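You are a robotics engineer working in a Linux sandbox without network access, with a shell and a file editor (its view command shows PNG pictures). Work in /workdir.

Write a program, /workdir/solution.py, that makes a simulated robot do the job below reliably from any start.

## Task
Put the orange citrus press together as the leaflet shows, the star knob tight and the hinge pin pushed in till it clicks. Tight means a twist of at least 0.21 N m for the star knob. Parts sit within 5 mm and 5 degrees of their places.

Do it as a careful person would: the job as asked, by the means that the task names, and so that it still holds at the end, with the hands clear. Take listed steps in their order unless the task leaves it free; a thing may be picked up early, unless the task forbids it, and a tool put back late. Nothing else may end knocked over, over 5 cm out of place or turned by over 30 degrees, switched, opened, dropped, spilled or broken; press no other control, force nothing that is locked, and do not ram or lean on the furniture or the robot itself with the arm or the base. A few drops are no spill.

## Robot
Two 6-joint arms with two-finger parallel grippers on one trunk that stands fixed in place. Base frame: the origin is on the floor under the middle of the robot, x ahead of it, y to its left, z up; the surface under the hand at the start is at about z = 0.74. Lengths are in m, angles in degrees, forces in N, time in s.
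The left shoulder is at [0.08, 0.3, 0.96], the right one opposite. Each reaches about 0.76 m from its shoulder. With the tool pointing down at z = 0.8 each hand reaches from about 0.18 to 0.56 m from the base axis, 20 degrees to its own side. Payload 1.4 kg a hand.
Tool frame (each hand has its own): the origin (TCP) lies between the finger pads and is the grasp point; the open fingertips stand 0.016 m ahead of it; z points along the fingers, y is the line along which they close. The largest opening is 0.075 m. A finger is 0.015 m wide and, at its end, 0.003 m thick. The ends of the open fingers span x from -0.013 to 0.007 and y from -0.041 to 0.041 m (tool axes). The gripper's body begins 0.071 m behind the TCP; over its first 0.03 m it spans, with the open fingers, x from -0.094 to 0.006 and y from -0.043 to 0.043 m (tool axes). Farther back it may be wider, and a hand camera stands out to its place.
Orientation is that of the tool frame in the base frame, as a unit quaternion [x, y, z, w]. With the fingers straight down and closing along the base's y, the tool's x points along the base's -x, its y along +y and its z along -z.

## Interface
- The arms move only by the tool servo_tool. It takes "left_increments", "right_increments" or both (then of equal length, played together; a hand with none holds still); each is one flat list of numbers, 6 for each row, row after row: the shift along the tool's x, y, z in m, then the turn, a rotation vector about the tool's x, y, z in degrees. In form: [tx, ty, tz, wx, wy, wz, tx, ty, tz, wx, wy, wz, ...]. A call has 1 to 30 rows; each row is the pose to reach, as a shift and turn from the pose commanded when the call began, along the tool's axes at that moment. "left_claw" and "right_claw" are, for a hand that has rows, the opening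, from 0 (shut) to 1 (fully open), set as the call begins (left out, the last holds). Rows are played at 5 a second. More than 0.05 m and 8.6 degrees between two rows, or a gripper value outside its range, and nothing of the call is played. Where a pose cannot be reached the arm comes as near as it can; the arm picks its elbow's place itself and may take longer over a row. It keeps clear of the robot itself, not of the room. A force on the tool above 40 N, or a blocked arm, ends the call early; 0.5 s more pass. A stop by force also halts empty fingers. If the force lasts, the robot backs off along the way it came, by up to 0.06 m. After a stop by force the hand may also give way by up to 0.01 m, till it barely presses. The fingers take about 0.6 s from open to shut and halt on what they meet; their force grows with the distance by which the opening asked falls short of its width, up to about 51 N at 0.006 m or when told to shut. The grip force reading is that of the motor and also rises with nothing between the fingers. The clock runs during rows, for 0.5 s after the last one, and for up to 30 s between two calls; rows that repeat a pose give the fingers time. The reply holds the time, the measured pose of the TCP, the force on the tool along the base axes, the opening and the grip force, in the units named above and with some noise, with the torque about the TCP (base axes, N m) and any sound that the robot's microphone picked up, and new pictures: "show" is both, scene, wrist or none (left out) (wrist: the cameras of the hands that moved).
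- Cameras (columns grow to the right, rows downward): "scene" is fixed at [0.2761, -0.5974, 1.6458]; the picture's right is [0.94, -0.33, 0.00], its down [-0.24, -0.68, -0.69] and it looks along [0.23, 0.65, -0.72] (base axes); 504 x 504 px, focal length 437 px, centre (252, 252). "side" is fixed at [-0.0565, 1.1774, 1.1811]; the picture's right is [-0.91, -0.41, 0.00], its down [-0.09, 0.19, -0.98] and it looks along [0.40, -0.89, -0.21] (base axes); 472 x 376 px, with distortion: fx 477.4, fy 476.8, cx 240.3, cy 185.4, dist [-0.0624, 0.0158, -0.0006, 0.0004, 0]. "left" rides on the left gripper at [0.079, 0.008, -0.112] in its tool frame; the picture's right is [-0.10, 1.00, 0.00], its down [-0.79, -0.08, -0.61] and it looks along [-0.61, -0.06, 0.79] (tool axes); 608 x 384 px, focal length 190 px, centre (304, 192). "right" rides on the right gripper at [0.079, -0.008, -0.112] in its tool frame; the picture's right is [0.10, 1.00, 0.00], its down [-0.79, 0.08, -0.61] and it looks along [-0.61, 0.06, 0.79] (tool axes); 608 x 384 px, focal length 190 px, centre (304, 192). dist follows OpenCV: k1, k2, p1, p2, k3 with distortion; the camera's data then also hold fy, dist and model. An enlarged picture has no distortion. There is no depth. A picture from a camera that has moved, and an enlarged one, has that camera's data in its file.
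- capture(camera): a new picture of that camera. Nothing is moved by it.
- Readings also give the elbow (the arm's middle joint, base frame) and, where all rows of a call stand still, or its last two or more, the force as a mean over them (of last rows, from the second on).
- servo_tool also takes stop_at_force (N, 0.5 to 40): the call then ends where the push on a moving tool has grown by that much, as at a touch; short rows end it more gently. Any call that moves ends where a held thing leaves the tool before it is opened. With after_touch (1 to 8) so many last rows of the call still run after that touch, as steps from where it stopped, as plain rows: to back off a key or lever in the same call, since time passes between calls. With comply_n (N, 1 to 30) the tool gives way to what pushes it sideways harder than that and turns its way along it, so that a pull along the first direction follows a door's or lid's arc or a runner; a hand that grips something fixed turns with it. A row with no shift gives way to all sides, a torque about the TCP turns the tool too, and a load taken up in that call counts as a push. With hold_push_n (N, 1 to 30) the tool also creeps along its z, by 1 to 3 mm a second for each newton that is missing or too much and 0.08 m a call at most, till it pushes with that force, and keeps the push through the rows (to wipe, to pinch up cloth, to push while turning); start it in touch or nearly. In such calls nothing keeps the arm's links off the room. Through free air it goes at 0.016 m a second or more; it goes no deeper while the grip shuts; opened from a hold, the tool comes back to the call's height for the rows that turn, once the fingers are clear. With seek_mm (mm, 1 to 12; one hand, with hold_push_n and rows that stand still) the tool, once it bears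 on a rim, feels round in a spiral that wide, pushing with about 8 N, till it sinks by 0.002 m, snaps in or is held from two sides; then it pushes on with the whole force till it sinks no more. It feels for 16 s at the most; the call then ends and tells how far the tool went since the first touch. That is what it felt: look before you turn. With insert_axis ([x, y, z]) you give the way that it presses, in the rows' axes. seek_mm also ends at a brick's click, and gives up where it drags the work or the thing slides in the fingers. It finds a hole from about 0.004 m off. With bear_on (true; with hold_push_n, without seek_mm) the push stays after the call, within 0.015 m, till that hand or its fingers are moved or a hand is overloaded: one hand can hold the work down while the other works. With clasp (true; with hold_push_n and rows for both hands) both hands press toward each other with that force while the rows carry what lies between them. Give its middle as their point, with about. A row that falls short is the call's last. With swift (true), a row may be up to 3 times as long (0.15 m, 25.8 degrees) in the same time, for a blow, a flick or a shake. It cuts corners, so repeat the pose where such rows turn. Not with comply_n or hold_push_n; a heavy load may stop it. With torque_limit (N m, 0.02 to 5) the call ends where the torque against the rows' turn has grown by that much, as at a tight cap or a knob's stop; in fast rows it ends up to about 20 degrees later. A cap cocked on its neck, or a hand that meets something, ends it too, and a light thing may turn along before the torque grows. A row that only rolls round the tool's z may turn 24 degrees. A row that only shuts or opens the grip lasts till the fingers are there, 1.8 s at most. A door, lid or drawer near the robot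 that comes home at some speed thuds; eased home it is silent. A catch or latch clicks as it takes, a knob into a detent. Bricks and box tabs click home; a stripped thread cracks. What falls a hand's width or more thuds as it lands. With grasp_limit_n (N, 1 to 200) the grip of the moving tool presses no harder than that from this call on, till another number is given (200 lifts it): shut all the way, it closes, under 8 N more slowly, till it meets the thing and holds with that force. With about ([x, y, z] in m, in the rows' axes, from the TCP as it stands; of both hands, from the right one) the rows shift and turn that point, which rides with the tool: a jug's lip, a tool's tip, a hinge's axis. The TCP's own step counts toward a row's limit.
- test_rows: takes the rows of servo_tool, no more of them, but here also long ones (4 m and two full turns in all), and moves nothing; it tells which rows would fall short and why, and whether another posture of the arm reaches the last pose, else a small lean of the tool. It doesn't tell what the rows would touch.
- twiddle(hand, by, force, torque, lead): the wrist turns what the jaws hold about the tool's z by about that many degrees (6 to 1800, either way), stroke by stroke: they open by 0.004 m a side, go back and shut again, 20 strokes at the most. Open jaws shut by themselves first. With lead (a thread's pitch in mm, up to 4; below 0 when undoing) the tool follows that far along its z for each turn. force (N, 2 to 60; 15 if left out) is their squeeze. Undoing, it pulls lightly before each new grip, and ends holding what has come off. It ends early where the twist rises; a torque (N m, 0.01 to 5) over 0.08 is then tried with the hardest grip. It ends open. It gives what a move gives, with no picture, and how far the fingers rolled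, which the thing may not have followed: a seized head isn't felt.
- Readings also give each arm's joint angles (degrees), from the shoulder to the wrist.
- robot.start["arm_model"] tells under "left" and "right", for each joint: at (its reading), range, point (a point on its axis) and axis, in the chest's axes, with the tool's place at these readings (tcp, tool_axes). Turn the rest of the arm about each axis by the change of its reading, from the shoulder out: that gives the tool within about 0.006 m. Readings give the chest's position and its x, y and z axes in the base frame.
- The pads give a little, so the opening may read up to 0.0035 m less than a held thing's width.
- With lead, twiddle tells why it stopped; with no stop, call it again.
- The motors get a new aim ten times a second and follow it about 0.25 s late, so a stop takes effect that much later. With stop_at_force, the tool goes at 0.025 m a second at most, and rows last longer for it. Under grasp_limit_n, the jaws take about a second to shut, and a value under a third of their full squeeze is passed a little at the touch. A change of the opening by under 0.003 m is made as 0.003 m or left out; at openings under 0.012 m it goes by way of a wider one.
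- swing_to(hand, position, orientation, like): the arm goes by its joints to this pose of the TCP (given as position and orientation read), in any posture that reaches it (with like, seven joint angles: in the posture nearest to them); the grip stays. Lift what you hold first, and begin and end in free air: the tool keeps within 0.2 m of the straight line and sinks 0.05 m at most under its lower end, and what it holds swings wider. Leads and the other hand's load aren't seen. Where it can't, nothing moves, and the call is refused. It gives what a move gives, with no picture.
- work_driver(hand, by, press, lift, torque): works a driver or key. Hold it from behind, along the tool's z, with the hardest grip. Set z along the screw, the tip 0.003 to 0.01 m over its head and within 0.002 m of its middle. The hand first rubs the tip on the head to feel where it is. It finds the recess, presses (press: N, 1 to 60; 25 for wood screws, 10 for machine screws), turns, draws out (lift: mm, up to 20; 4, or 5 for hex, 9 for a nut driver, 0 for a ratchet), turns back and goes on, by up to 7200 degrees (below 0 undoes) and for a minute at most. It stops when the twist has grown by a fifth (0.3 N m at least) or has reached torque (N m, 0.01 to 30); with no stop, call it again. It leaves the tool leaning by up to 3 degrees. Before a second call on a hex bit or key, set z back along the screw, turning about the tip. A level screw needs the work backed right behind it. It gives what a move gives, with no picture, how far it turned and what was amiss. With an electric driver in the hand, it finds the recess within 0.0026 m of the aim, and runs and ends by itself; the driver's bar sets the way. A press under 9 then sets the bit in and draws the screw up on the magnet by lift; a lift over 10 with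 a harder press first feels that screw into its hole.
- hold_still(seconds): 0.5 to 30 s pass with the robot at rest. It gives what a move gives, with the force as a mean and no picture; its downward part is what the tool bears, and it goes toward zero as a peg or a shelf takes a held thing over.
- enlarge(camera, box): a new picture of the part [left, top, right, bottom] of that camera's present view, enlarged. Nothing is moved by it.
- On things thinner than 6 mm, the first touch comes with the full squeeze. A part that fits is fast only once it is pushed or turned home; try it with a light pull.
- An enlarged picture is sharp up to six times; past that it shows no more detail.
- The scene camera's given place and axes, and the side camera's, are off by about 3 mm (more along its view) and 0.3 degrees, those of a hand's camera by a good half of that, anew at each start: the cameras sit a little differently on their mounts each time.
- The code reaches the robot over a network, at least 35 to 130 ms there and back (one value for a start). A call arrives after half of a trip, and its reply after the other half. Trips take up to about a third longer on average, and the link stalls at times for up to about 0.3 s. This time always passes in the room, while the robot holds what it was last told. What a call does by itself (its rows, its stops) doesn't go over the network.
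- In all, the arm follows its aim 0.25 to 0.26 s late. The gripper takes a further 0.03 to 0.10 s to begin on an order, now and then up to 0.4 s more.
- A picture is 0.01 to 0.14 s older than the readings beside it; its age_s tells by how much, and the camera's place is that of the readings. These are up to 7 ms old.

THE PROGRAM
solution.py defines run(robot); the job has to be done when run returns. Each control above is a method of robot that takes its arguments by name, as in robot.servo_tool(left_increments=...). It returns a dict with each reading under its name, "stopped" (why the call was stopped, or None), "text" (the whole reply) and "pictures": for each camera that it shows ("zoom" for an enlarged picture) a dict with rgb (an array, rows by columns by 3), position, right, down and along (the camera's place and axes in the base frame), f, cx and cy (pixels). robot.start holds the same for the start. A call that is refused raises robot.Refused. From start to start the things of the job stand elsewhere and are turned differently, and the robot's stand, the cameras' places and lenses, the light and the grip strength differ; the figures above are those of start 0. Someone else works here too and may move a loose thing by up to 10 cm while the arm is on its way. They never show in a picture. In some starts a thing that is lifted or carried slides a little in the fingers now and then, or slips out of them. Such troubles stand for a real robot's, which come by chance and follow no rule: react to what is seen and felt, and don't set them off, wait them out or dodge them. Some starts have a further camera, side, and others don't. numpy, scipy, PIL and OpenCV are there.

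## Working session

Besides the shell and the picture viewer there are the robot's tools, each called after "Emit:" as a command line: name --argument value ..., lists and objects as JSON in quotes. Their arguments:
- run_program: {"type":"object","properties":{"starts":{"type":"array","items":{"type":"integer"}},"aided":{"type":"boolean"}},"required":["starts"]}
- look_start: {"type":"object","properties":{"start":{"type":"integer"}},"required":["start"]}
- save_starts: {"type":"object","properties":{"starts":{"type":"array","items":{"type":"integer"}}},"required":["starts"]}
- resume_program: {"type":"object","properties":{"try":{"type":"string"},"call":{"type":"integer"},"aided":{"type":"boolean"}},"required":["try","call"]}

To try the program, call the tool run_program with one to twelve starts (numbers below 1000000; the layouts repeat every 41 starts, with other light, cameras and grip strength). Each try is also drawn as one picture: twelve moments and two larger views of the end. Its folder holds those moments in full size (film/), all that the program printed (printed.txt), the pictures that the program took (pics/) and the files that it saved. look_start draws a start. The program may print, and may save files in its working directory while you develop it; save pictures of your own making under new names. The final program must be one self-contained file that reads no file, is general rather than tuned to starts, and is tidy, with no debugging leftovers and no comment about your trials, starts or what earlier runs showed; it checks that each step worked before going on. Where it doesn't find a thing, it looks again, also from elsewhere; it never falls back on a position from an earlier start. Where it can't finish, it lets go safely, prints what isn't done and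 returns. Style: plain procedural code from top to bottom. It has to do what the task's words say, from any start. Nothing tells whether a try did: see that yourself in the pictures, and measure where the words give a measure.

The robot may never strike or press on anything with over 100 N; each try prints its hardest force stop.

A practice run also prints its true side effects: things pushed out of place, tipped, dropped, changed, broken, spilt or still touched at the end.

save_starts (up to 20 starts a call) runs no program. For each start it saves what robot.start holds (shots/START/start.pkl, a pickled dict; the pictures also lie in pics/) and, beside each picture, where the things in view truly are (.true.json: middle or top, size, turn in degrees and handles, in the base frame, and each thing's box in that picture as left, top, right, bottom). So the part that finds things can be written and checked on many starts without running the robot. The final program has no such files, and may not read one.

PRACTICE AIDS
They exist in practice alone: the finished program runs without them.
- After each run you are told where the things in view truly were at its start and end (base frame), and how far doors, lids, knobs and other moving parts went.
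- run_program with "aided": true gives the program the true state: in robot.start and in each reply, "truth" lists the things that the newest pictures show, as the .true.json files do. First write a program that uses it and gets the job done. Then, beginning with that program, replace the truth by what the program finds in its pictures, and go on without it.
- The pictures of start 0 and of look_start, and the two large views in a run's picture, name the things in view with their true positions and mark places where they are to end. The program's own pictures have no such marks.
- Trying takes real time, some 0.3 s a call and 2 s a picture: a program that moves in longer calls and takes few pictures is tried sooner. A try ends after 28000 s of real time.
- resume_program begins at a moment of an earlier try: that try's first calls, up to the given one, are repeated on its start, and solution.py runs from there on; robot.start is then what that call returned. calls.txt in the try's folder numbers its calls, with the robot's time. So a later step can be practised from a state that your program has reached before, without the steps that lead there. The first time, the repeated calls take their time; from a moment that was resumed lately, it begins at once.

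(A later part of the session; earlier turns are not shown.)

```bash
cd /workdir && cat src/c_fit.py src/c_match.py src/y_debug.py; cat brief.sh lg.sh; cat rep.py
```

```text
# ---------------------------------------------------------------- pictures and edges

def layers_of(rgb, blur=0.8):
    """Redness, brightness and warmth, on log scales."""
    r, g, b = cv2.split(cv2.GaussianBlur(rgb.astype(np.float32), (0, 0), blur))
    return cv2.merge([np.log((r + 14) / (g + 14)), np.log((r + g + b) / 3 + 22), np.log((r + 20) / (b + 20))])


def as_view(picture):
    """A picture with its camera."""
    rgb = picture['rgb']
    f, cx, cy = picture['f'], picture['cx'] - 0.5, picture['cy'] - 0.5
    if picture.get('dist') is not None:
        K = np.array([[f, 0, cx], [0, picture.get('fy', f), cy], [0, 0, 1]])
        rgb = cv2.undistort(rgb, K, np.array(picture['dist'], float), None,
                            np.array([[f, 0, cx], [0, f, cy], [0, 0, 1]]))
    axes = Rotation.from_matrix(np.array([picture['right'], picture['down'], picture['along']]).T).as_matrix()
    return dict(rgb=rgb, layers=layers_of(rgb), f=f, centre=np.array([cx, cy]), size=np.array(rgb.shape[1::-1]),
                camera=pose(axes, picture['position']))


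def project(view, P):
    """Pixels of points given in the camera's frame."""
    return view['centre'] + view['f'] * P[..., :2] / np.maximum(P[..., 2:], 1e-3)


def facing(bodies):
    """The triangles of (mesh, pose in the camera's frame) pairs that face the camera, set up for rays."""
    sides, planes, materials, owners = [], [], [], []
    for k, (m, T) in enumerate(bodies):
        V, N = apply(T, m['V']), m['N'] @ T[:3, :3].T
        d = (N * V[m['F'][:, 0]]).sum(1)
        front = d < -1e-7
        a, b, c = V[m['F'][front]].transpose(1, 0, 2)
        sides.append(unit(np.stack([np.cross(b, a), np.cross(c, b), np.cross(a, c)])))
        planes.append(N[front] / d[front, None])
        materials.append(m['material'][front])
        owners.append(np.full(front.sum(), k))
    return (np.concatenate(sides, 1).astype(np.float32), np.concatenate(planes).astype(np.float32),
            np.concatenate(materials), np.concatenate(owners))


def cast(triangles, rays):
    """Depth, material, normal and owner of what each ray (x, y, 1) meets first."""
    sides, planes, materials, owners = triangles
    rays = rays.astype(np.float32)
    inside = np.minimum(np.minimum(rays @ sides[0].T, rays @ sides[1].T), rays @ sides[2].T) > -1e-7
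    nearness = (rays @ planes.T) * inside
    hit = nearness.argmax(1)
    best = nearness[np.arange(len(rays)), hit]
    met = best > 1e-3
    return (1 / np.maximum(best, 1e-3), np.where(met, materials[hit], AIR), unit(planes[hit]),
            np.where(met, owners[hit], -1))


def outline(view, m, T, others=(), count=400, clip=True):
    """Points on the visible edges of a mesh at pose T in the camera's frame, with what lies to either side."""
    V, N = apply(T, m['V']), m['N'] @ T[:3, :3].T
    front = ((N * V[m['F'][:, 0]]).sum(1) < 0)[m['faces']]
    E = m['E'][(front[:, 0] != front[:, 1]) | (m['sharp'] & front.any(1))]
    E = E[(V[E, 2] > 0.02).all(1)]
    ends = project(view, V[E])
    length = np.linalg.norm(ends[:, 1] - ends[:, 0], axis=1)
    if clip:
        length = length * ((ends.max(1) > 0) & (ends.min(1) < view['size'])).all(1)
    total = np.concatenate([[0], np.cumsum(length)])
    if total[-1] < 20:
        return None
    spacing = max(total[-1] / (2 * count), 1.5)
    along = np.arange(spacing / 2, total[-1], spacing)
    k = np.searchsorted(total, along) - 1
    t = ((along - total[k]) / length[k])[:, None]
    P = V[E[k, 0]] * (1 - t) + V[E[k, 1]] * t
    tangent = unit(ends[k, 1] - ends[k, 0])
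    normal = np.stack([-tangent[:, 1], tangent[:, 0]], 1)
    triangles = facing([(m, T)] + list(others))
    rays = P / P[:, 2:]
    keep = cast(triangles, rays)[0] > P[:, 2] - 0.0008
    if clip:
        uv = project(view, P)
        keep &= ((uv > 4) & (uv < view['size'] - 5)).all(1)
    if keep.sum() < 8:
        return None
    k, P, normal, rays = k[keep], P[keep], normal[keep], rays[keep]
    step = np.pad(normal, ((0, 0), (0, 1))) * np.maximum(0.8 / view['f'], 0.0003 / P[:, 2:])
    (d0, m0, n0, o0), (d1, m1, n1, o1) = cast(triangles, rays - step), cast(triangles, rays + step)
    keep = (m0 != m1) | ((n0 * n1).sum(1) < 0.85) | (np.abs(d0 - d1) > 0.006)
    keep &= ((o0 == 0) | (o1 == 0)) & (m0 != HIDING) & (m1 != HIDING) & ((m0 != AIR) | (m1 != AIR))
    dark0, dark1 = m0 == BLACK, m1 == BLACK
    keep &= ~(dark0 & dark1)
    red = (m1 == ORANGE).astype(int) - (m0 == ORANGE) + ((m0 == GREY) & (m1 == AIR)) - ((m1 == GREY) & (m0 == AIR))
    bright = np.where(red == 0, dark0.astype(int) - dark1, 0)
    if keep.sum() < 8:
        return None
    found = dict(points=apply(inv(T), P), normal=normal, red=red, bright=bright,
                 weight=np.where((m0 == m1) & (m0 == ORANGE), 0.5, 1.0), edge=E[k],
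                 length=spacing * P[:, 2] / view['f'])
    found = {key: value[keep] for key, value in found.items()}
    # Edges that fall together in the picture count as one.
    marks = np.hstack([project(view, P[keep]), spacing * np.abs(normal[keep])])
    found['weight'] /= cKDTree(marks).query_ball_point(marks, 0.7 * spacing, return_length=True)
    return found


def edge_strength(slope, red, bright):
    """How well slopes (last axis: redness, brightness, warmth) suit each kind of edge; 1 is a fair edge."""
    plain = np.hypot(slope[..., 1], 0.8 * slope[..., 2]) / 0.035
    return np.maximum(np.where(red != 0, red * slope[..., 0] / 0.04,
                               np.where(bright != 0, bright * slope[..., 1] / 0.07, plain)), 0)


def edge_candidates(view, samples, T, reach, keep=4):
    """The strongest picture edges along each sample's normal: offsets in pixels, and their worth."""
    uv, normal = project(view, apply(T, samples['points'])), samples['normal']
    stride = max(1.0, reach / 24)
    steps = np.arange(-np.ceil(reach / stride) - 2, np.ceil(reach / stride) + 3) * stride
    tangent = normal[:, ::-1] * [1, -1]
    layers = view['layers'] if stride < 1.3 else cv2.GaussianBlur(view['layers'], (0, 0), 0.5 * stride)
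    profile = 0
    for side in (-1.5, 0, 1.5):
        grid = ((uv + side * stride * tangent)[:, None] + steps[:, None] * normal[:, None]).astype(np.float32)
        profile = profile + cv2.remap(layers, grid, None, cv2.INTER_LINEAR, borderMode=cv2.BORDER_REPLICATE) / 3
    g = edge_strength((profile[:, 2:] - profile[:, :-2]) / 2, samples['red'][:, None], samples['bright'][:, None])
    a, b, c = g[:, :-2], g[:, 1:-1], g[:, 2:]
    peaks = np.where((b > a) & (b >= c) & (b > 0.3), b, 0)
    offset = steps[2:-2] + stride * np.clip(0.5 * (a - c) / np.minimum(a - 2 * b + c, -1e-6), -0.5, 0.5)
    best = np.argsort(-peaks, 1)[:, :keep]
    peaks, offset = np.take_along_axis(peaks, best, 1), np.take_along_axis(offset, best, 1)
    worth = peaks ** 2 / (peaks ** 2 + 0.6) * (peaks / np.maximum(peaks[:, :1], 1e-6)) ** (2 / keep)
    return (uv * normal).sum(1)[:, None] + offset, worth


def nudge(T, x):
    """T moved by x: a shift (m) and a turn (radians), both in its own frame."""
    return T @ pose(cv2.Rodrigues(np.array(x[3:], float))[0], x[:3])


def offset_of(T0, T):
    D = inv(T0) @ T
    return np.concatenate([D[:3, 3], np.radians(rotvec(D))])


def edge_jacobian(view, samples, T):
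    """Each sample's place along its normal (pixels), and how that changes with a nudge of T."""
    P, n = apply(T, samples['points']), samples['normal']
    g = np.concatenate([n, -(n * P[:, :2]).sum(1, keepdims=True) / P[:, 2:]], 1) * view['f'] / P[:, 2:]
    g = g @ T[:3, :3]
    return (project(view, P) * n).sum(1), np.concatenate([g, np.cross(samples['points'], g)], 1)


def weigh_edges(miss, worth, sigma):
    """Blends each sample's candidates by their distance: its likely miss and its weight."""
    w = worth * np.exp(-0.5 * (miss / sigma) ** 2)
    total = w.sum(1)
    return (w * miss).sum(1) / np.maximum(total, 1e-9), total / (total + 0.25)


def fit_edges(view, m, T0, covariance, others=(), reach=0.008, start=None, count=400):
    """Fits a mesh to a picture, from a guess T0 in the camera's frame with its covariance.

    Gives the pose, the information that the picture holds about it, the share of the edges that were met
    beyond what chance would meet, and their length."""
    T = T0 if start is None else start
    prior = np.linalg.inv(covariance)
    per_metre = view['f'] / max(apply(T, m['V'].mean(0))[2], 0.05)
    finest = max(0.9, 0.00025 * per_metre)
    span = max(reach * per_metre, 4 * finest)
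    while True:
        samples = outline(view, m, T, others, count)
        if samples is None:
            return T0, np.zeros((6, 6)), 0.0, 0.0
        found, worth = edge_candidates(view, samples, T, span)
        independent = min(1.0, 40 / len(found))
        for sigma in np.geomspace(span / 2, max(span / 6, finest), 6):
            place, J = edge_jacobian(view, samples, T)
            miss, w = weigh_edges(found - place[:, None], worth, sigma)
            w = w * samples['weight'] * independent / max(0.5 * sigma, 0.8 * finest) ** 2
            information = (J.T * w) @ J
            T = nudge(T, np.linalg.solve(information + prior, (J.T * w) @ miss - prior @ offset_of(T0, T)))
        if span <= 4 * finest:
            break
        span = max(span / 2.2, 4 * finest)
    found, worth = edge_candidates(view, samples, T, 14 * finest, keep=8)
    miss = (found - edge_jacobian(view, samples, T)[0][:, None]) / finest
    met = [np.average((worth * np.exp(-0.5 * ((miss - beside) / 1.5) ** 2)).max(1), weights=samples['weight'])
           for beside in (0, -12, -9, -6, 6, 9, 12)]
    return T, information, met[0] - np.mean(met[1:]), samples['length'] @ samples['weight']


# ---------------------------------------------------------------- templates

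def cue_maps(rgb):
    """For each pixel, 0 to 255: three kinds of edge in eight directions, then one map for each material's colour.

    An edge counts for less where the picture is full of its kind."""
    layers = layers_of(rgb, 0.6)
    gx, gy = (cv2.Sobel(layers, -1, *d, scale=1 / 8) for d in ((1, 0), (0, 1)))
    slopes = [gx * np.float32(np.cos(a)) + gy * np.float32(np.sin(a)) for a in np.arange(8) * np.pi / 4]
    maps = []
    for red, bright in ((1, 0), (0, 1), (0, 0)):
        g = [edge_strength(slope, red, bright) for slope in slopes]
        for k in range(8):
            pure = np.maximum(g[k] - 0.8 * np.maximum(g[k - 2], g[k - 6]), 0) ** 2
            edge = cv2.dilate(pure / (pure + 0.7), np.ones((3, 3)))
            maps.append(np.clip(edge - cv2.blur(edge, (41, 41)) + 0.25, 0, 1))
    return (255 * np.array(maps + colour_maps(layers))).astype(np.uint8)


def colour_maps(layers):
    redness, brightness, warmth = cv2.split(layers)
    dark = np.clip((np.percentile(brightness, 70) - brightness - 0.35) / 0.3, 0, 1)
    orange = np.clip((redness - 0.42) / 0.18, 0, 1)
    grey = np.clip((0.27 - redness) / 0.12, 0, 1) * np.clip((0.65 - warmth) / 0.25, 0, 1)
    return [0 * dark, orange, dark * (1 - orange), 0.5 * (1 - orange + grey), grey * (1 - dark)]


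def evenly(weights, count):
    """Indices drawn at even steps of these weights."""
    return np.searchsorted(np.cumsum(weights), (np.arange(count) + 0.5) / count * weights.sum())


def template(view, m, T, others=(), clip=True, edges=70, patches=26):
    """Points of a mesh, seen at T, at which a picture should show an edge or a colour. None if too little is seen."""
    samples = outline(view, m, T, others, 2 * edges, clip)
    if samples is None:
        return None
    P = apply(T, m['skin'])
    depth, material, normal, owner = cast(facing([(m, T)] + list(others)), P / P[:, 2:])
    seen = (owner == 0) & (depth > P[:, 2] - 0.001) & (np.abs((normal * unit(P)).sum(1)) > 0.3)
    if clip:
        seen &= ((project(view, P) > 0) & (project(view, P) < view['size'])).all(1)
    if not seen.any():
        return None
    e, c = evenly(samples['weight'], edges), evenly(seen / (np.bincount(material[seen], minlength=6)[material] + 3), patches)
    red, bright = samples['red'][e], samples['bright'][e]
    tangent = unit(np.diff(m['V'][samples['edge'][e]], axis=1)[:, 0]) * np.where(red + bright < 0, -1, 1)[:, None]
    return dict(points=np.vstack([samples['points'][e], m['skin'][c]]), tangent=np.pad(tangent, ((0, patches), (0, 0))),
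                first=np.concatenate([np.select([red != 0, bright != 0], [0, 8], 16), 24 + material[c]]))


def match(view, maps, templates, poses, reach, stride):
    """Scores (0 to 1) of templates at poses in the camera's frame, each shifted by up to reach pixels either way."""
    points, tangent, first = (np.array([t[key] for t in templates]) for key in ('points', 'tangent', 'first'))
    uv = project(view, carried(poses, points))
    along = project(view, carried(poses, points + 0.001 * tangent)) - uv
    direction = np.round(np.arctan2(along[..., 0], -along[..., 1]) * 4 / np.pi).astype(int) % 8
    channel = np.where(first < 24, first + direction, first)
    n = int(np.ceil(reach / stride)) * stride
    windows = np.lib.stride_tricks.sliding_window_view(maps, (2 * n + 1,) * 2, (1, 2))[..., ::stride, ::stride]
    corner = np.clip(np.round(uv).astype(int) - n, 0, np.array(windows.shape[2:0:-1]) - 1)
    total = windows[channel, corner[..., 1], corner[..., 0]].sum(1, dtype=np.uint16)
    return total / (255.0 * first.shape[1]), np.arange(-n, n + 1, stride)


def resampled(view, scale, border):
    """The cue maps of a view at another scale, in a blank border, and the lens that goes with them."""
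    rgb = cv2.resize(view['rgb'], None, fx=scale, fy=scale, interpolation=cv2.INTER_AREA if scale < 1 else cv2.INTER_CUBIC)
    maps = np.pad(cue_maps(rgb), ((0, 0), (border, border), (border, border)), constant_values=70)
    return dict(f=view['f'] * scale, centre=(view['centre'] + 0.5) * scale - 0.5 + border), maps


def likely_starts(view, m, T0, S, others, count):
    """The poses around T0, within the covariance S, at which a mesh best suits the picture at a coarse scale."""
    shape = template(view, m, T0, others)
    if shape is None:
        return []
    middle = shape['points'].mean(0)
    depth = max(apply(T0, middle)[2], 0.05)
    J = np.hstack([T0[:3, :3], T0[:3, :3] @ np.cross(middle, np.eye(3))])
    ray = apply(T0, middle) / depth
    across = np.array([[1, 0, -ray[0]], [0, 1, -ray[1]]]) @ J
    C = across @ S @ across.T
    pixel = np.clip(np.ptp(m['V'], axis=0).max() / 80, 0.0007, 0.0013)
    reach = int(np.clip(3.5 * np.sqrt(np.diag(C).max()) / pixel, 3, 40))
    lens, maps = resampled(view, depth / view['f'] / pixel, 2 * reach + 4)
    gain = S @ across.T @ np.linalg.inv(C)
    draws = np.random.default_rng(1).multivariate_normal(np.zeros(6), S, 60) * np.linspace(0, 1.5, 60)[:, None]
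    draws -= draws @ across.T @ gain.T
    scores, steps = match(lens, maps, [shape], np.array([nudge(T0, x) for x in draws]), reach, 1)
    shifts = pixel * np.stack(np.meshgrid(steps, steps), -1)
    scores -= 0.004 * (shifts @ np.linalg.inv(C) * shifts).sum(-1)
    scores -= 0.002 * (draws @ np.linalg.inv(S) * draws).sum(1)[:, None, None]
    starts = []
    for _ in range(count):
        k, v, u = np.unravel_index(scores.argmax(), scores.shape)
        starts.append(moved(nudge(T0, draws[k]), [*shifts[v, u], 0]))
        scores[k] = 0
        scores[:, max(v - 1, 0):v + 2, max(u - 1, 0):u + 2] -= 0.03
    return starts


# ================================================================ debug only
import time, pickle, traceback, copy, os
np.set_printoptions(precision=1, suppress=True, linewidth=220)
LOGF = open('log.txt', 'w', buffering=1)
DBG = dict(n=0, calls=0, truth={}, last=None)
TN = dict(ring='ring arm', head='fork head', lever='press lever', pin='hinge pin', knob='star knob', cone='reamer cone', funnel='juice funnel', stand='citrus press stand', board='parts board')
def log(*a): print(*a, file=LOGF)
def _centre(n):
    V = MESH[n]['V']; lo = V.min(0)
    if n in ('stand', 'cone'): lo[2] = 0
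    return (V.max(0) + lo) / 2
def _err(n):
    t = DBG['truth'].get(TN.get(n))
    if t is None or not known(n): return ''
    return 'err %s' % (1000 * (apply(where(n), _centre(n)) - t['centre']))
def _state(): return copy.deepcopy({k: v for k, v in world.items() if k not in ('robot', 'reply')} | dict(reply={k: v for k, v in world['reply'].items() if k not in ('pictures', 'truth')}))
class _Spy:
    def __init__(s, robot):
        s.robot, s.start, s.Refused = robot, robot.start, robot.Refused
        s.got(robot.start)
    def got(s, reply):
        tr = reply.get('truth'); DBG['t'] = reply.get('time_s', DBG.get('t', 0))
        if DBG['t'] > 1500: raise SystemError('time')
        if tr: DBG['truth'].update({t['name']: t for t in tr})
        for k in reply:
            if k not in DBG.setdefault('keys', set(reply)) and k not in ('pictures', 'truth') and not any(w in k for w in ('joints allow', 'mean force', 'times; it has', 'enlarged', 'fingers rolled', 'strokes', 'stops so far', 'stopped in row')): log('   EXTRA', k, reply[k])
        return reply
    def __getattr__(s, name):
        def call(**k):
            DBG['calls'] += 1
            return s.got(getattr(s.robot, name)(**k))
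        return call
_begin = begin
def begin(robot): _begin(_Spy(robot))
_servo = servo
def servo(hand, readings, width=None, onward=False, **options):
    r = _servo(hand, readings, width, onward, **options)
    D = world['reading'][hand]; B = readings[-1]
    log('  #%d s %s n%d %s%s%s off %s %.1f F%s w%.1f %s' % (DBG['calls'], hand[0], len(readings), 'on ' * onward, '' if width is None else 'w=%.0f ' % (1000 * width), ' '.join(map(str, options.values())),
        1000 * (D - B)[:3, 3], gap(D, B)[1], np.round(r[hand + '_wrist_force']).astype(int), 1000 * opening(hand), r['stopped'] or ''))
    return r
_enlarged = enlarged
def enlarged(camera, box):
    v = _enlarged(camera, box); v['id'] = DBG['calls']
    cv2.imwrite('v%03d.jpg' % v['id'], v['rgb'][..., ::-1], [1, 97])
    return v
_best_fit = best_fit
def best_fit(view, name, slack=0.0):
    t = time.process_time(); DBG['n'] += 1
    with open('fits.pkl', 'ab') as f: pickle.dump((DBG['n'], {k: view[k] for k in ('f', 'centre', 'size', 'camera', 'frame', 'id')}, name, slack, _state()), f)
    fit = _best_fit(view, name, slack); fit['n'] = DBG['n']; fit['T_'] = fit['T']
    log('  m%d #%d %s %s%s %s sc%.2f ev%.0f su%.0f co%.2f len%.0f d%s%s %.1fs' % (DBG['n'], view['id'], view['frame'][0], name, '~' * int(np.ndim(slack) > 0), 'ok' if convincing(fit) else 'NO', fit['score'], fit['evidence'], fit['surprise'], fit['colour'], 1000 * fit['length'], 1000 * fit['offset'][:3], np.degrees(fit['offset'][3:]), time.process_time() - t))
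    return fit
_learn = learn
def learn(name, fit):
    _learn(name, fit)
    log('    learn m%d %s %s' % (fit['n'], _err(name), 'off %.1f %.1f %.1f' % tuple(np.array(off_place(name)) * (1000, 1000, 1)) if name in MATE and known(MATE[name]) and known('stand') and np.linalg.norm((where(name) - place_of(name))[:3, 3]) < 0.13 else ''))
def _traced(name):
    f = globals()[name]
    def g(*a, **k):
        short = [x if isinstance(x, str) else ('lean%.0f w%.0f' % (np.degrees(np.arccos(-x['T'][2, 2])), 1000 * x['width']) if isinstance(x, dict) and 'T' in x else '%.4g' % x if isinstance(x, float) else '.') for x in a]
        log('%s(%s) #%d' % (name, ' '.join(short), DBG['calls'])); t = time.process_time()
        if name == 'next_step':
            with open('steps.pkl', 'ab') as h: pickle.dump((DBG['calls'], _state()), h)
        r = f(*a, **k)
        if name.startswith(('choose', 'find')) and time.process_time() - t > 3: log('   cpu %.1fs' % (time.process_time() - t))
        return r
    globals()[name] = g
for _n in 'push_pin tighten start_thread next_step take put_down put_aside move_stand line_up bring slide_in wiggle_in leave find survey screw_down click_pin recover find_in_hand give_up_holding'.split():
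    if _n in globals(): _traced(_n)
_run = run
def run(robot):
    t = time.time()
    try: _run(robot)
    except SystemError as e: log('STOP', e)
    except Exception:
        log(traceback.format_exc()); print(traceback.format_exc()[-200:])
    log('END calls', DBG['calls'], 'sim %.0fs' % DBG['t'], 'fast', sorted(world['fast']), 'real %.0fs cpu %.0fs' % (time.time() - t, time.process_time()), 'fitted', [n for n in PARTS if world['on'].get(n) == 'stand'])
#!/bin/bash
# brief.sh RUNNO [starts]: troubles and ends
r=$1; shift
for d in $(if [ $# = 0 ]; then ls -d /workdir/runs/${r}_*; else for s in "$@"; do echo /workdir/runs/${r}_start$s; done; fi); do echo "== $(basename $d)"; grep -v '^  ' $d/log.txt | grep -v '^next_step\|^line_up\|^find(\|^bring\|^slide_in\|^leave\|^move_stand\|^recover\|^survey\|^start_thr' | sed 's/(left /(l /;s/(right /(r /;s/ \.//g;s/^wiggle_in.*/~/;s/^take//;s/ w[0-9]*)/)/;s/^put_down.*#/v/;s/ lean/ /;s/TROUBLE the /!!/;s/ is not where it was/ lost/;s/^tighten.*#/tight/;s/) #/)/' | tr '\n' ' ' | cut -c1-1100; echo; done
#!/bin/bash
# lg.sh RUN FROM TO : compact log between calls
python3 - "$@" <<'P'
import sys,re
run,a,b=sys.argv[1],int(sys.argv[2]),int(sys.argv[3]); c=0; L=open(f'/workdir/runs/{run}/log.txt').read().split('\n'); fits={}; sm=0
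for l in L:
    m=re.search(r'#(\d+)',l)
    if m: c=int(m[1])
    if not a<=c<=b: continue
    l=re.sub(r' +',' ',l).replace('[ ','[').replace('stopped in row','STOP').strip()
    if re.match(r'm\d+ ',l):
        fits[l.split()[0]]=l
        if ' NO ' in l: print(' '.join(l.split()[:10]))
        continue
    if l.startswith('learn'):
        f=fits.get(l.split()[1],'').split(' d[')[0].split(); l=' '.join(f[:2]+f[3:4]+f[5:7]+l.split()[2:])
        if len(sys.argv)>4: l=re.sub(r'err \[.*\] ','',l)
    if re.match(r'#\d+ s . n[12] off',l) and len(sys.argv)>4: continue
    print(l[:130])
P
"""rep.py RUN m...  : replays fits of a run with the present code; overlays in /tmp/m.png (red = expected, green = fit)"""
from dev import *
load('e_world','f_look','g_search','h_plan'); from dev import *
def entries(run):
    out={}
    with open(f'/workdir/runs/{run}/fits.pkl','rb') as f:
        while True:
            try: e=pickle.load(f)
            except EOFError: break
            out[e[0]]=e[1:]
    return out
def restore(run,e):
    v,name,slack,st=e; world.clear(); world.update(pickle.loads(pickle.dumps(st)))
    rgb=cv2.imread(f'/workdir/runs/{run}/v{v["id"]:03d}.jpg')[...,::-1].copy()
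    return dict(v,rgb=rgb,layers=layers_of(rgb)),name,slack
def overlay(v,name,f,label):
    img=v['rgb'][...,::-1].copy(); o=in_front(v,name)
    dots(img,v,MESH[name],relation(v['frame'],name)[0],o,count=60,col=(0,0,255))
    dots(img,v,MESH[name],f['T'],o,count=150,col=(0,255,0))
    cv2.putText(img,label,(4,22),0,.7,(0,0,0),4); cv2.putText(img,label,(4,22),0,.7,(0,255,255),2); return img
if __name__=='__main__':
    ims=[]
    for a in sys.argv[1:]:
        if 'start' in a: run=a; E=entries(run); continue
        for n in (range(int(a.split('-')[0]),int(a.split('-')[1])+1) if '-' in a else [int(a)]):
            v,name,slack=restore(run,E[n]); f=best_fit(v,name,slack)
            print(run,n,name,'sc%.2f ev%.0f su%.0f co%.2f len%.0f'%(f['score'],f['evidence'],f['surprise'],f['colour'],1000*f['length']),(1000*f['offset'][:3]).round(1),np.degrees(f['offset'][3:]).round(1))
            ims.append(overlay(v,name,f,'%d %s %.2f'%(n,name,f['score'])))
    c=2 if len(ims)<=4 else 3 if len(ims)<=9 else 4
    mont(ims,c,w={2:608,3:480,4:400}[c])
```

```bash
cd /workdir && ./brief.sh 021 31 10 22 8 1; grep -n "push_pin\|click_pin\|TROUBLE" runs/021_start31/log.txt | tail -20
```

```text
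== 021_start31
(l stand 10)21 (l ring 30)47 (r funnel 65)73 ~ (l cone 40)133 (l head 10)160 (l knob 150)188 !!star knob lost (l knob 150)209 !!star knob lost (r knob 140)232 v245 !!star knob lost (l knob 40)261 v272 (l knob 0)280 ~ screw_down(left)310 tight393 (l lever 45)404 v416 (l lever 20)424 ~ ~ !!stand lost find_in_hand(l lever)475 put_aside(l lever)482 v482 (l lever 20)492 ~ (l pin 0)522 v532 (l pin 10)541 push_pin(l)558 ~ ~ !!hinge pin is not in the fingers as it was find_in_hand(l pin)592 push_pin(l)607 ~ ~ ~ !!hinge pin does not go in find_in_hand(l pin)661 put_aside(l pin)662 v662 (l pin 10)670 push_pin(l)687 ~ ~ !!hinge pin is not in the fingers as it was find_in_hand(l pin)721 push_pin(l)729 ~ ~ ~ !!hinge pin does not go in find_in_hand(l pin)769 put_aside(l pin)770 v770 (l pin 0)778 push_pin(l)796 ~ !!hinge pin is not in the fingers as it was find_in_hand(l pin)820 push_pin(l)831 ~ click_pin()850 END calls 868 sim 1376s fast ['knob', 'pin'] real 3251s cpu 266s fitted ['ring', 'funnel', 'cone', 'head', 'knob', 'lever', 'pin'] 

== 021_start10
(l stand 30)26 !!stand lost (l stand 20)36 (l stand 0)79 (l ring 4)116 (r funnel 45)142 (l cone 35)176 (l head 0)205 (r knob 0)235 v247 (l knob 0)255 ~ screw_down(left)286 tight367 (l lever 50)377 v387 (l lever 20)395 ~ (l pin 10)429 push_pin(l)446 !!hinge pin is not in the fingers as it was find_in_hand(l pin)453 put_aside(l pin)454 v454 (l pin 10)462 push_pin(l)479 ~ click_pin()498 END calls 516 sim 755s fast ['knob', 'pin'] real 1799s cpu 113s fitted ['ring', 'funnel', 'cone', 'head', 'knob', 'lever', 'pin'] 

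== 021_start22
(l stand 30)20 (l stand 0)60 (l ring 4)99 (r funnel 50)129 ~ ~ ~ !!funnel does not go in find_in_hand(r funnel)254 ~ ~ ~ (l cone 40)327 (l head 10)359 v369 (l head 30)378 (r knob 0)410 v422 (l knob 0)431 ~ screw_down(left)457 tight538 (r lever 47)549 v561 !!right arm was stopped on its way (r lever 15)569 v582 (l lever 20)591 ~ (l pin 0)627 v637 (l pin 10)646 push_pin(l)666 click_pin()675 END calls 693 sim 990s fast ['knob', 'pin'] real 2260s cpu 145s fitted ['ring', 'funnel', 'cone', 'head', 'knob', 'lever', 'pin'] 

== 021_start8
(l stand 10)25 (l ring 4)63 (l funnel 45)96 (l cone 25)139 (l head 0)169 (l knob 0)197 ~ screw_down(left)220 tight297 (r lever 45)307 v320 (l lever 20)329 ~ ~ (l pin 0)373 v384 (l pin 10)393 push_pin(l)407 ~ click_pin()429 END calls 446 sim 642s fast ['knob', 'pin'] real 1659s cpu 96s fitted ['ring', 'funnel', 'cone', 'head', 'knob', 'lever', 'pin'] 

== 021_start1
(l stand 10)21 (l ring 30)47 (r funnel 45)77 (l cone 40)137 (l head 10)166 v174 (l head 30)182 (l knob 0)211 ~ screw_down(left)235 tight318 (l lever 50)330 v338 (l lever 20)347 ~ ~ ~ !!stand lost find_in_hand(l lever)399 !!stand lost find_in_hand(l lever)410 put_aside(l lever)418 v418 (l lever 20)427 ~ (r pin 10)455 v467 (l pin 10)475 push_pin(l)497 click_pin()506 END calls 523 sim 818s fast ['knob', 'pin'] real 1863s cpu 123s fitted ['ring', 'funnel', 'cone', 'head', 'knob', 'lever', 'pin'] 

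476:TROUBLE the star knob is not where it was
520:TROUBLE the star knob is not where it was
583:TROUBLE the star knob is not where it was
979:TROUBLE the stand is not where it was
1156:push_pin(left .) #558
1235:TROUBLE the hinge pin is not in the fingers as it was
1283:push_pin(left .) #607
1404:TROUBLE the hinge pin does not go in
1467:push_pin(left .) #687
1546:TROUBLE the hinge pin is not in the fingers as it was
1579:push_pin(left .) #729
1679:TROUBLE the hinge pin does not go in
1743:push_pin(left .) #796
1793:TROUBLE the hinge pin is not in the fingers as it was
1829:push_pin(left .) #831
1877:click_pin() #850
```

```bash
cd /workdir && ./lg.sh 021_start31 548 661 q
```

```text
#549 s l n3 on w=0 200 off [-0.3 0.4 -0.6] 0.2 F[0 0 1] w21.3
#550 s l n1 on off [0.3 0.4 -0.3] 0.2 F[0 -3 4] w21.3
#551 s l n5 off [-0.2 -0.2 -2.9] 0.2 F[1 -1 -1] w21.3
m411 #552 pin sc0.52 ev10 err [7.3 3.3 2.4]
bring(left pin .) #552
#553 s l n15 off [0.5 -0.2 0.5] 0.7 F[2 -1 -1] w21.3
#554 s l n2 12 off [-0.3 0.6 0.3] 0.5 F[1 -2 0] w21.3
line_up(left pin . 0.04) #554
m413 #555 pin sc0.55 ev10 off 41.1 0.4 0.2
m415 #555 head sc0.67 ev11 off -0.6 0.2 0.6
m416 #558 pin sc0.55 ev11 off 39.6 0.7 0.3
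m418 #558 head sc0.70 ev17 off -0.6 0.2 0.6
push_pin(left .) #558
#559 s l n7 14 off [1.1 -0.3 -0.2] 0.4 F[0 -4 1] w21.3
m419 #560 pin sc0.62 ev9 off 28.5 1.7 0.3
m421 #560 head sc0.67 ev14 off -0.6 0.2 0.6
#561 s l n9 25 off [3.8 -13.1 -0.2] 4.5 F[-7 -11 3] w21.3
#562 s l n9 on off [0.1 -3.5 -0.8] 1.5 F[-6 -3 1] w21.3
m422 #563 l pin NO sc0.70 ev2 su4 co1.00 len45
m423 #563 pin~ sc0.74 ev6 off 20.8 3.8 5.9
m424 #563 head sc0.69 ev18 off -0.6 0.2 0.6
#564 s l n2 on off [0.2 -0.8 0.5] 0.6 F[-1 1 -1] w21.3
#565 s l n5 off [1. 0.2 -0.3] 0.2 F[0 3 1] w21.3
line_up(left pin . 0.04) #565
m425 #566 pin sc0.52 ev10 off 40.9 4.2 4.7
m427 #566 l head NO sc0.21 ev1 su0 co0.87 len111
m428 #566 head sc0.62 ev12 off -0.6 0.2 0.6
#567 s l n5 off [-0.8 1.6 -0.6] 0.4 F[1 0 -1] w21.3
m429 #569 pin sc0.59 ev11 off 39.5 0.9 0.6
m431 #569 head sc0.71 ev16 off -0.6 0.2 0.6
wiggle_in(left pin . 0.039 0.028 0.002) #572
#573 s l n30 16 off [-0. -0.8 0.2] 0.5 F[1 -2 -2] w21.3
m432 #574 pin sc0.67 ev9 off 28.7 0.7 0.2
m434 #574 head sc0.59 ev9 off -0.6 0.2 0.6
#575 s l n5 25 off [2.7 -15.4 -0.4] 4.9 F[-6 -11 2] w21.3
#576 s l n10 on off [0.5 -3.4 -0.6] 1.6 F[-5 -3 -1] w21.3
m435 #577 l pin NO sc0.91 ev2 su2 co1.00 len21
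m436 #577 l pin~ NO sc0.96 ev3 su1 co1.00 len20
m437 #577 l pin NO sc0.91 ev2 su2 co1.00 len21
m438 #577 pin~ sc0.97 ev4 off 22.2 4.5 6.3
m439 #577 head sc0.56 ev15 off -0.7 0.2 0.6
#578 s l n2 on off [0.3 -0.6 0.4] 0.4 F[-2 -2 1] w21.3
#579 s l n5 off [0.8 1.7 -0.3] 0.5 F[-2 1 1] w21.3
line_up(left pin . 0.04) #579
m440 #580 pin sc0.61 ev8 off 37.3 3.2 4.6
m442 #580 head sc0.52 ev4 off -0.7 0.2 0.6
#581 s l n5 off [-0.1 0.7 -0. ] 0.6 F[2 -3 -1] w21.3
m443 #583 pin sc0.68 ev9 off 39.3 1.0 0.5
m445 #583 head sc0.63 ev15 off -0.7 0.2 0.6
wiggle_in(left pin . 0.039 0.028 0.003) #585
#586 s l n30 16 off [0.3 -1.2 -0.1] 0.5 F[1 -2 -2] w21.3
m446 #587 l pin NO sc0.63 ev3 su0 co1.00 len27
m447 #587 pin~ sc0.72 ev5 off 29.0 0.7 1.7
m448 #587 head sc0.56 ev18 off -0.7 0.2 0.6
#588 s l n13 25 off [1.6 -17.1 -0.6] 5.9 F[-2 -10 0] w21.3
#589 s l n11 on off [-1.6 -11.5 -2. ] 4.1 F[-4 -2 -1] w21.3
m449 #590 l pin NO sc0.00 ev-0 su0 co0.00 len0
m450 #590 l pin~ NO sc0.00 ev-0 su0 co0.00 len0
m451 #590 l pin NO sc0.00 ev-0 su0 co0.00 len0
m452 #590 l pin~ NO sc0.00 ev-0 su0 co0.00 len0
TROUBLE the hinge pin is not in the fingers as it was
recover() #590
#591 s l n5 on off [0.1 -1.1 0.1] 0.7 F[-1 -3 1] w21.3
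#592 s l n6 off [-0.2 1.4 -0. ] 0.5 F[-1 3 -1] w21.3
find_in_hand(left pin) #592
m453 #593 l pin NO sc0.70 ev3 su1 co1.00 len34
m455 #593 l pin NO sc0.67 ev1 su4 co0.98 len32
m456 #593 l pin NO sc0.58 ev3 su1 co1.00 len35
m457 #593 l pin NO sc0.45 ev2 su3 co1.00 len78
m458 #593 l pin NO sc0.55 ev2 su2 co0.85 len27
m459 #593 l pin NO sc0.44 ev-2 su5 co1.00 len33
m460 #593 l pin NO sc0.90 ev2 su3 co1.00 len23
m461 #593 l pin NO sc0.23 ev1 su1 co0.93 len59
m454 #593 pin sc0.71 ev4 off 49.1 7.7 20.7
next_step() #593
bring(left pin .) #593
#594 s l n9 off [2.2 0.4 1.7] 0.4 F[2 0 -1] w21.3
#595 s l n2 12 off [-1.4 1.1 -1.1] 0.3 F[1 -3 -1] w21.3
line_up(left pin . 0.04) #595
m462 #596 pin sc0.50 ev8 off 39.6 3.7 4.4
m464 #596 head sc0.64 ev14 off -0.7 0.2 0.6
#597 s l n5 off [-0.7 0.8 0.7] 0.5 F[2 -3 -1] w21.3
m465 #599 pin sc0.57 ev10 off 39.4 0.9 1.8
m467 #599 head sc0.68 ev15 off -0.7 0.2 0.6
m468 #603 pin sc0.61 ev11 off 40.9 0.5 1.8
m470 #603 head sc0.69 ev17 off -0.7 0.2 0.6
m471 #605 pin sc0.64 ev11 off 39.5 0.7 2.1
m473 #605 head sc0.71 ev16 off -0.7 0.2 0.6
push_pin(left .) #607
#608 s l n7 14 off [1.5 -6.8 0.2] 1.9 F[-2 -6 0] w21.3
m474 #609 pin sc0.65 ev8 off 34.8 1.4 0.9
m476 #609 head sc0.61 ev13 off -0.8 0.2 0.6
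#610 s l n3 on off [0.9 -1.4 0.9] 0.7 F[0 1 -2] w21.3
line_up(left pin . 0.04) #611
m477 #612 pin sc0.56 ev8 off 41.8 2.6 0.9
m479 #612 l head NO sc0.13 ev-3 su2 co0.93 len150
m480 #612 head sc0.59 ev16 off -0.8 0.2 0.6
m481 #614 pin sc0.66 ev11 off 40.3 0.7 1.2
m483 #614 head sc0.62 ev17 off -0.8 0.2 0.6
m484 #619 pin sc0.65 ev10 off 39.7 1.5 1.5
m486 #619 head sc0.60 ev9 off -0.8 0.3 0.6
m487 #621 pin sc0.66 ev9 off 40.3 0.3 0.5
m489 #621 head sc0.62 ev16 off -0.8 0.3 0.6
wiggle_in(left pin . 0.039 0.028 0.002) #623
#624 s l n30 16 off [1.5 -8.2 1.6] 2.4 F[0 -5 0] w21.3
m490 #625 l pin NO sc0.63 ev3 su1 co1.00 len38
m491 #625 pin~ sc0.67 ev5 off 35.9 1.7 2.9
m492 #625 head sc0.57 ev17 off -0.8 0.3 0.6
#626 s l n4 on off [-0.2 -1.9 0.4] 0.7 F[-1 0 -1] w21.3
line_up(left pin . 0.04) #627
m493 #628 pin sc0.53 ev6 off 40.1 2.3 1.5
m495 #628 l head NO sc0.11 ev-2 su0 co0.99 len174
m496 #628 head sc0.56 ev18 off -0.8 0.3 0.6
m497 #632 pin sc0.66 ev6 off 39.8 0.8 0.3
m499 #632 head sc0.58 ev14 off -0.8 0.3 0.6
wiggle_in(left pin . 0.039 0.028 0.003) #633
#634 s l n30 16 off [1. -7.5 2.8] 2.1 F[0 -4 -1] w21.3
m500 #635 pin sc0.93 ev4 off 35.5 2.5 1.2
m502 #635 head sc0.49 ev9 off -0.8 0.3 0.5
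#636 s l n3 on off [0.6 -1.3 0.4] 0.6 F[-1 1 1] w21.3
line_up(left pin . 0.04) #637
m503 #638 pin sc0.65 ev5 off 40.6 3.1 2.0
m505 #638 l head NO sc0.31 ev-2 su9 co0.98 len192
m506 #638 head sc0.55 ev19 off -0.8 0.3 0.5
m507 #643 pin sc0.67 ev6 off 39.5 1.2 0.5
m509 #643 head sc0.59 ev19 off -0.8 0.3 0.5
wiggle_in(left pin . 0.039 0.028 0.002) #647
#648 s l n30 16 off [1.6 -6.6 1.9] 2.1 F[0 -5 -1] w21.3
m510 #649 pin sc0.93 ev4 off 34.6 1.9 1.2
m512 #649 l head NO sc0.03 ev-7 su1 co0.77 len197
m513 #649 head sc0.58 ev21 off -0.8 0.3 0.5
#650 s l n3 on off [0.5 -1.4 0.9] 0.5 F[-3 2 0] w21.3
line_up(left pin . 0.04) #651
m514 #652 l pin NO sc0.62 ev3 su1 co1.00 len36
m515 #652 pin~ sc0.58 ev5 off 40.5 1.7 1.1
m516 #652 l head NO sc0.20 ev-5 su8 co0.95 len199
m517 #652 head sc0.56 ev20 off -0.8 0.3 0.5
m518 #655 pin sc0.95 ev5 off 39.7 0.1 0.9
m520 #655 head sc0.57 ev18 off -0.8 0.3 0.5
TROUBLE the hinge pin does not go in
recover() #659
#660 s l n1 on off [-0.2 -0.6 -0.9] 0.2 F[0 0 2] w21.3
#661 s l n3 off [-0.6 0.1 0.3] 0.5 F[-1 2 0] w21.3
find_in_hand(left pin) #661
```

```bash
cd /workdir && ./lg.sh 021_start31 826 868 q; echo; ./lg.sh 021_start10 440 500 q
```

```text
m691 #827 pin sc0.57 ev12 off 39.9 0.2 0.7
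m693 #827 head sc0.52 ev16 off -1.0 0.3 0.5
push_pin(left .) #831
#832 s l n7 14 off [0.7 -0.5 -0.3] 0.2 F[3 -2 0] w21.3
m694 #833 pin sc0.60 ev9 off 28.4 0.2 0.7
m696 #833 head sc0.49 ev16 off -1.0 0.3 0.5
#834 s l n9 25 off [0.2 -16.4 -0.2] 4.8 F[1 -9 5] w21.3
#835 s l n9 on off [-0.2 -1.6 0.2] 0.6 F[0 -1 2] w21.3
m697 #836 pin sc0.72 ev9 off 22.1 0.9 0.4
m699 #836 head sc0.49 ev17 off -1.0 0.3 0.5
#837 s l n1 on off [0.1 -0.6 0.3] 0.5 F[-1 0 2] w21.3
#838 s l n5 off [0.3 0.6 0.3] 0.5 F[-2 1 0] w21.3
line_up(left pin . 0.04) #838
m700 #839 pin sc0.53 ev9 off 40.3 0.6 0.9
m702 #839 head sc0.50 ev11 off -1.0 0.3 0.5
wiggle_in(left pin . 0.039 0.028 0.002) #841
#842 s l n30 16 off [0.1 -1.5 -1.1] 0.6 F[0 -1 0] w21.3
m703 #843 pin sc0.65 ev10 off 29.4 1.0 0.7
m705 #843 head sc0.44 ev12 off -1.0 0.3 0.5
#844 s l n5 25 off [0.6 -11.6 0.8] 4.2 F[1 -6 4] w21.3
#845 s l n9 on off [0. -0.9 0.7] 1.0 F[1 -2 0] w21.3
m706 #846 pin sc0.75 ev8 off 14.2 0.6 0.3
m708 #846 head sc0.52 ev19 off -1.0 0.3 0.5
leave(left pin . 0.01533) #846
#847 s l n2 on off [0.3 -0. 0.5] 0.7 F[-3 0 -3] w21.3
#848 s l n3 on w=33 200 off [0.4 0.4 0.6] 0.6 F[2 -1 0] w33.3
#849 s l n6 off [0.3 -0.6 -0.4] 0.4 F[-1 0 -2] w33.3
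m709 #850 head sc0.51 ev17 off -1.0 0.4 0.5
m710 #850 pin sc0.81 ev16 off 15.3 1.1 1.6
next_step() #850
click_pin() #850
#851 s l n15 w=75 off [-0.5 1.6 0.7] 1.0 F[1 -2 0] w75.0
m712 #852 l head NO sc0.59 ev5 su1 co0.33 len51
m713 #852 pin sc0.73 ev15 off 15.1 1.0 1.2
#853 s l n3 off [1.3 0.4 0.9] 0.4 F[-5 0 -2] w75.0
m715 #856 head sc0.76 ev7 off -0.9 0.3 0.5
m716 #856 pin sc0.69 ev14 off 15.3 1.3 1.2
m718 #859 l head NO sc0.68 ev3 su4 co0.71 len46
m720 #859 pin~ sc0.67 ev15 off 16.3 1.2 1.1
#862 s l n3 on w=64 off [0.6 -0.5 -0.4] 0.3 F[2 0 4] w65.5
#863 s l n3 on w=55 off [0.8 0. -0.4] 0.6 F[2 -1 3] w55.4
EXTRA heard snap
#864 s l n3 on w=0 off [0.8 0.4 -0.4] 0.4 F[-1 -1 1] w50.1
squeeze 0.0055 0.0501 1
#865 s l n3 on w=75 200 off [0.5 -0.4 -0.2] 0.5 F[0 0 0] w75.0
#866 s l n6 off [0.9 0.9 -1.7] 0.2 F[-3 0 -3] w75.0
m721 #867 head sc0.75 ev9 off -0.9 0.3 0.5
m722 #867 pin sc0.83 ev12 off 0.3 1.5 0.6
next_step() #867
#868 s l n21 off [-1.2 0.4 -1.4] 0.6 F[-3 3 2] w75.0
END calls 868 sim 1376s fast ['knob', 'pin'] real 3251s cpu 266s fitted ['ring', 'funnel', 'cone', 'head', 'knob', 'lever', 'pin']


#440 s l n20 off [0.6 -0.7 0.7] 1.2 F[1 -2 -1] w21.4
#441 s l n3 12 off [-1.6 -0.5 0.2] 0.3 F[0 0 0] w21.4
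line_up(left pin . 0.04) #441
m321 #442 pin sc0.60 ev13 off 41.6 0.9 0.6
m323 #442 head sc0.73 ev16 off 0.2 0.1 0.6
m324 #444 pin sc0.63 ev14 off 39.5 0.3 0.8
m326 #444 head sc0.78 ev19 off 0.2 0.1 0.6
push_pin(left .) #446
#447 s l n7 14 off [-0.3 -0.5 0.3] 0.5 F[1 -4 -1] w21.4
m327 #448 pin sc0.63 ev10 off 28.2 0.2 0.8
m329 #448 head sc0.70 ev15 off 0.2 0.1 0.6
#449 s l n9 25 off [2.2 -11. -0.8] 3.4 F[-8 -10 5] w21.4
#450 s l n7 on off [-0.1 -1.4 -0.4] 0.4 F[-6 -1 4] w21.4
m330 #451 l pin NO sc0.69 ev3 su1 co1.00 len31
m331 #451 l pin~ NO sc0.73 ev3 su1 co1.00 len30
m332 #451 l pin NO sc0.69 ev3 su1 co1.00 len31
m333 #451 l pin~ NO sc0.76 ev3 su1 co1.00 len28
TROUBLE the hinge pin is not in the fingers as it was
recover() #451
#452 s l n1 on off [-0.3 -0.4 0.1] 0.3 F[-6 -3 0] w21.4
#453 s l n7 off [0.6 3.8 0.2] 1.3 F[-1 3 0] w21.4
find_in_hand(left pin) #453
m339 #454 l pin NO sc0.45 ev4 su3 co0.99 len77
m340 #454 l pin NO sc0.35 ev3 su1 co1.00 len71
m341 #454 l pin NO sc0.49 ev2 su4 co0.94 len62
m342 #454 l pin NO sc0.27 ev1 su2 co1.00 len77
m334 #454 pin sc0.57 ev13 off 44.3 4.9 2.2
next_step() #454
put_aside(left pin) #454
put_down(left pin .) #454
#455 s l n15 off [-0.1 -4.9 0.8] 0.4 F[-3 3 0] w21.4
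m343 #456 pin sc0.52 ev9 err [4.9 1.4 2.7]
#457 s l n4 off [-1.4 0.9 0.9] 0.5 F[0 -1 1] w21.4
#458 s l n5 12 off [0. 1.5 2.6] 0.7 F[-4 1 10] w21.4
#459 s l n1 on off [0.5 0.4 0.5] 0.2 F[-3 1 5] w21.4
#460 s l n3 on w=33 200 off [1.2 0.4 -0.3] 0.1 F[-2 0 4] w33.3
#461 s l n6 off [-0.4 -0.2 -3.3] 0.4 F[1 0 -1] w33.3
m345 #462 pin sc0.54 ev15 err [3.2 -0.4 1.6]
next_step() #462
take(left pin lean10 w22) #462
#463 s l n1 w=42 off [-0.6 0.1 1. ] 0.5 F[0 0 -1] w42.2
m348 #464 pin~ sc0.54 ev16 err [4.3 0.8 1.8]
#465 s l n6 20 off [-1.2 -1.2 2.7] 0.3 F[-2 4 2] w42.2
#469 s l n3 on w=0 200 off [0.7 -0.4 0.6] 0.4 F[-1 1 0] w21.4
#470 s l n1 on off [-0.4 0. 0.1] 0.4 F[-1 2 1] w21.4
#471 s l n5 off [0.5 -0.1 -3. ] 0.3 F[1 -1 -2] w21.4
m349 #472 pin sc0.50 ev10 err [4.3 0.6 2.9]
bring(left pin .) #472
#473 s l n15 off [-1.1 -0.3 2.4] 0.4 F[0 1 -1] w21.4
#474 s l n3 12 off [-1.3 0.1 -1.1] 0.4 F[0 -4 -1] w21.4
line_up(left pin . 0.04) #474
m351 #475 pin sc0.59 ev12 off 40.6 1.4 0.6
m353 #475 head sc0.74 ev17 off 0.2 0.2 0.6
m354 #479 pin sc0.63 ev14 off 40.3 0.3 0.4
m356 #479 head sc0.77 ev17 off 0.2 0.2 0.5
push_pin(left .) #479
#480 s l n7 14 off [-0. 0.9 -0.1] 0.6 F[0 -4 0] w21.4
m357 #481 pin sc0.65 ev9 off 26.9 0.6 0.8
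m359 #481 head sc0.73 ev15 off 0.2 0.2 0.5
#482 s l n9 25 off [3.6 -14.2 -0.5] 4.4 F[-7 -9 4] w21.4
#483 s l n9 on off [0.3 -3.4 -1.1] 0.9 F[-6 -2 4] w21.4
m360 #484 l pin NO sc0.73 ev2 su6 co1.00 len53
m361 #484 pin~ sc0.79 ev7 off 20.7 3.5 6.5
m362 #484 head sc0.80 ev21 off 0.2 0.2 0.5
#485 s l n2 on off [0.1 -0.7 0. ] 0.4 F[-6 0 2] w21.4
#486 s l n5 off [0.4 0.7 0. ] 0.3 F[0 4 0] w21.4
line_up(left pin . 0.04) #486
m363 #487 pin sc0.51 ev9 off 40.2 3.9 5.2
m365 #487 head sc0.68 ev6 off 0.2 0.2 0.5
#488 s l n5 off [0.1 -0.4 0.2] 0.5 F[1 -2 0] w21.4
m366 #489 pin sc0.60 ev11 off 40.1 0.6 0.3
m368 #489 head sc0.76 ev20 off 0.2 0.2 0.5
wiggle_in(left pin . 0.039 0.028 0.002) #489
#490 s l n30 16 off [-1.4 -2.6 -1. ] 0.9 F[2 -2 -2] w21.4
m369 #491 pin sc0.67 ev9 off 30.3 1.5 0.8
m371 #491 head sc0.74 ev17 off 0.2 0.2 0.6
#492 s l n5 25 off [2.9 -12.6 -1.1] 4.3 F[-8 -10 3] w21.4
#493 s l n9 on off [0. -1.5 -0.1] 0.4 F[-8 0 3] w21.4
m372 #494 l pin NO sc0.93 ev3 su1 co1.00 len21
m373 #494 l pin~ NO sc0.97 ev4 su1 co1.00 len23
m374 #494 l pin NO sc0.93 ev3 su1 co1.00 len21
m375 #494 pin~ sc0.97 ev4 off 16.6 4.6 7.0
m376 #494 head sc0.62 ev18 off 0.2 0.2 0.5
leave(left pin . 0.01788) #494
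#495 s l n1 on off [-0.1 -0.4 -0. ] 0.3 F[-9 0 3] w21.4
#496 s l n3 on w=33 200 off [-0.7 -1.1 0.2] 0.2 F[0 0 -1] w33.3
#497 s l n6 off [0.7 2.2 0.2] 0.4 F[1 0 -1] w33.3
m377 #498 head sc0.70 ev21 off 0.1 0.2 0.5
m378 #498 pin sc0.76 ev7 off 16.8 2.0 1.6
next_step() #498
click_pin() #498
#499 s l n18 w=75 off [0.7 0. 0.9] 0.9 F[-2 0 -2] w75.1
m380 #500 l head NO sc0.66 ev7 su1 co0.43 len65
m381 #500 pin sc0.71 ev13 off 16.5 1.7 1.6
```

```bash
cd /workdir && python3 rep.py 021_start31 421 423 438 449 473 490 021_start10 330 361 375
```

```text
021_start31 421 head sc0.61 ev12 su2 co0.91 len118 [ 0.5  0.5 -0.6] [-0. -0.  0.]
021_start31 423 pin sc0.74 ev6 su1 co1.00 len49 [-0.7  0.2  1.5] [ 0.2 -9.1  1.1]
021_start31 438 pin sc0.97 ev4 su0 co1.00 len22 [-2.3  0.1  0.1] [-0.7 -9.9  0.2]
021_start31 449 pin sc0.00 ev-0 su0 co0.00 len0 [0. 0. 0.] [0. 0. 0.]
021_start31 473 head sc0.71 ev16 su2 co0.90 len132 [ 0.7  0.4 -0. ] [-0.  -0.1  0.1]
021_start31 490 pin sc0.64 ev3 su2 co1.00 len39 [-0.2  0.2  0.4] [ 0.2 -1.7  0.3]
021_start10 330 pin sc0.70 ev3 su2 co1.00 len30 [-0.6  0.1 -0.1] [ 0.3 -1.5  0.3]
021_start10 361 pin sc0.78 ev7 su1 co1.00 len52 [-0.3  0.1  2.4] [-0.2 -8.6  1.1]
021_start10 375 pin sc0.97 ev4 su0 co1.00 len22 [-1.3 -0.   0.8] [-1.3 -9.   0.1]
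```

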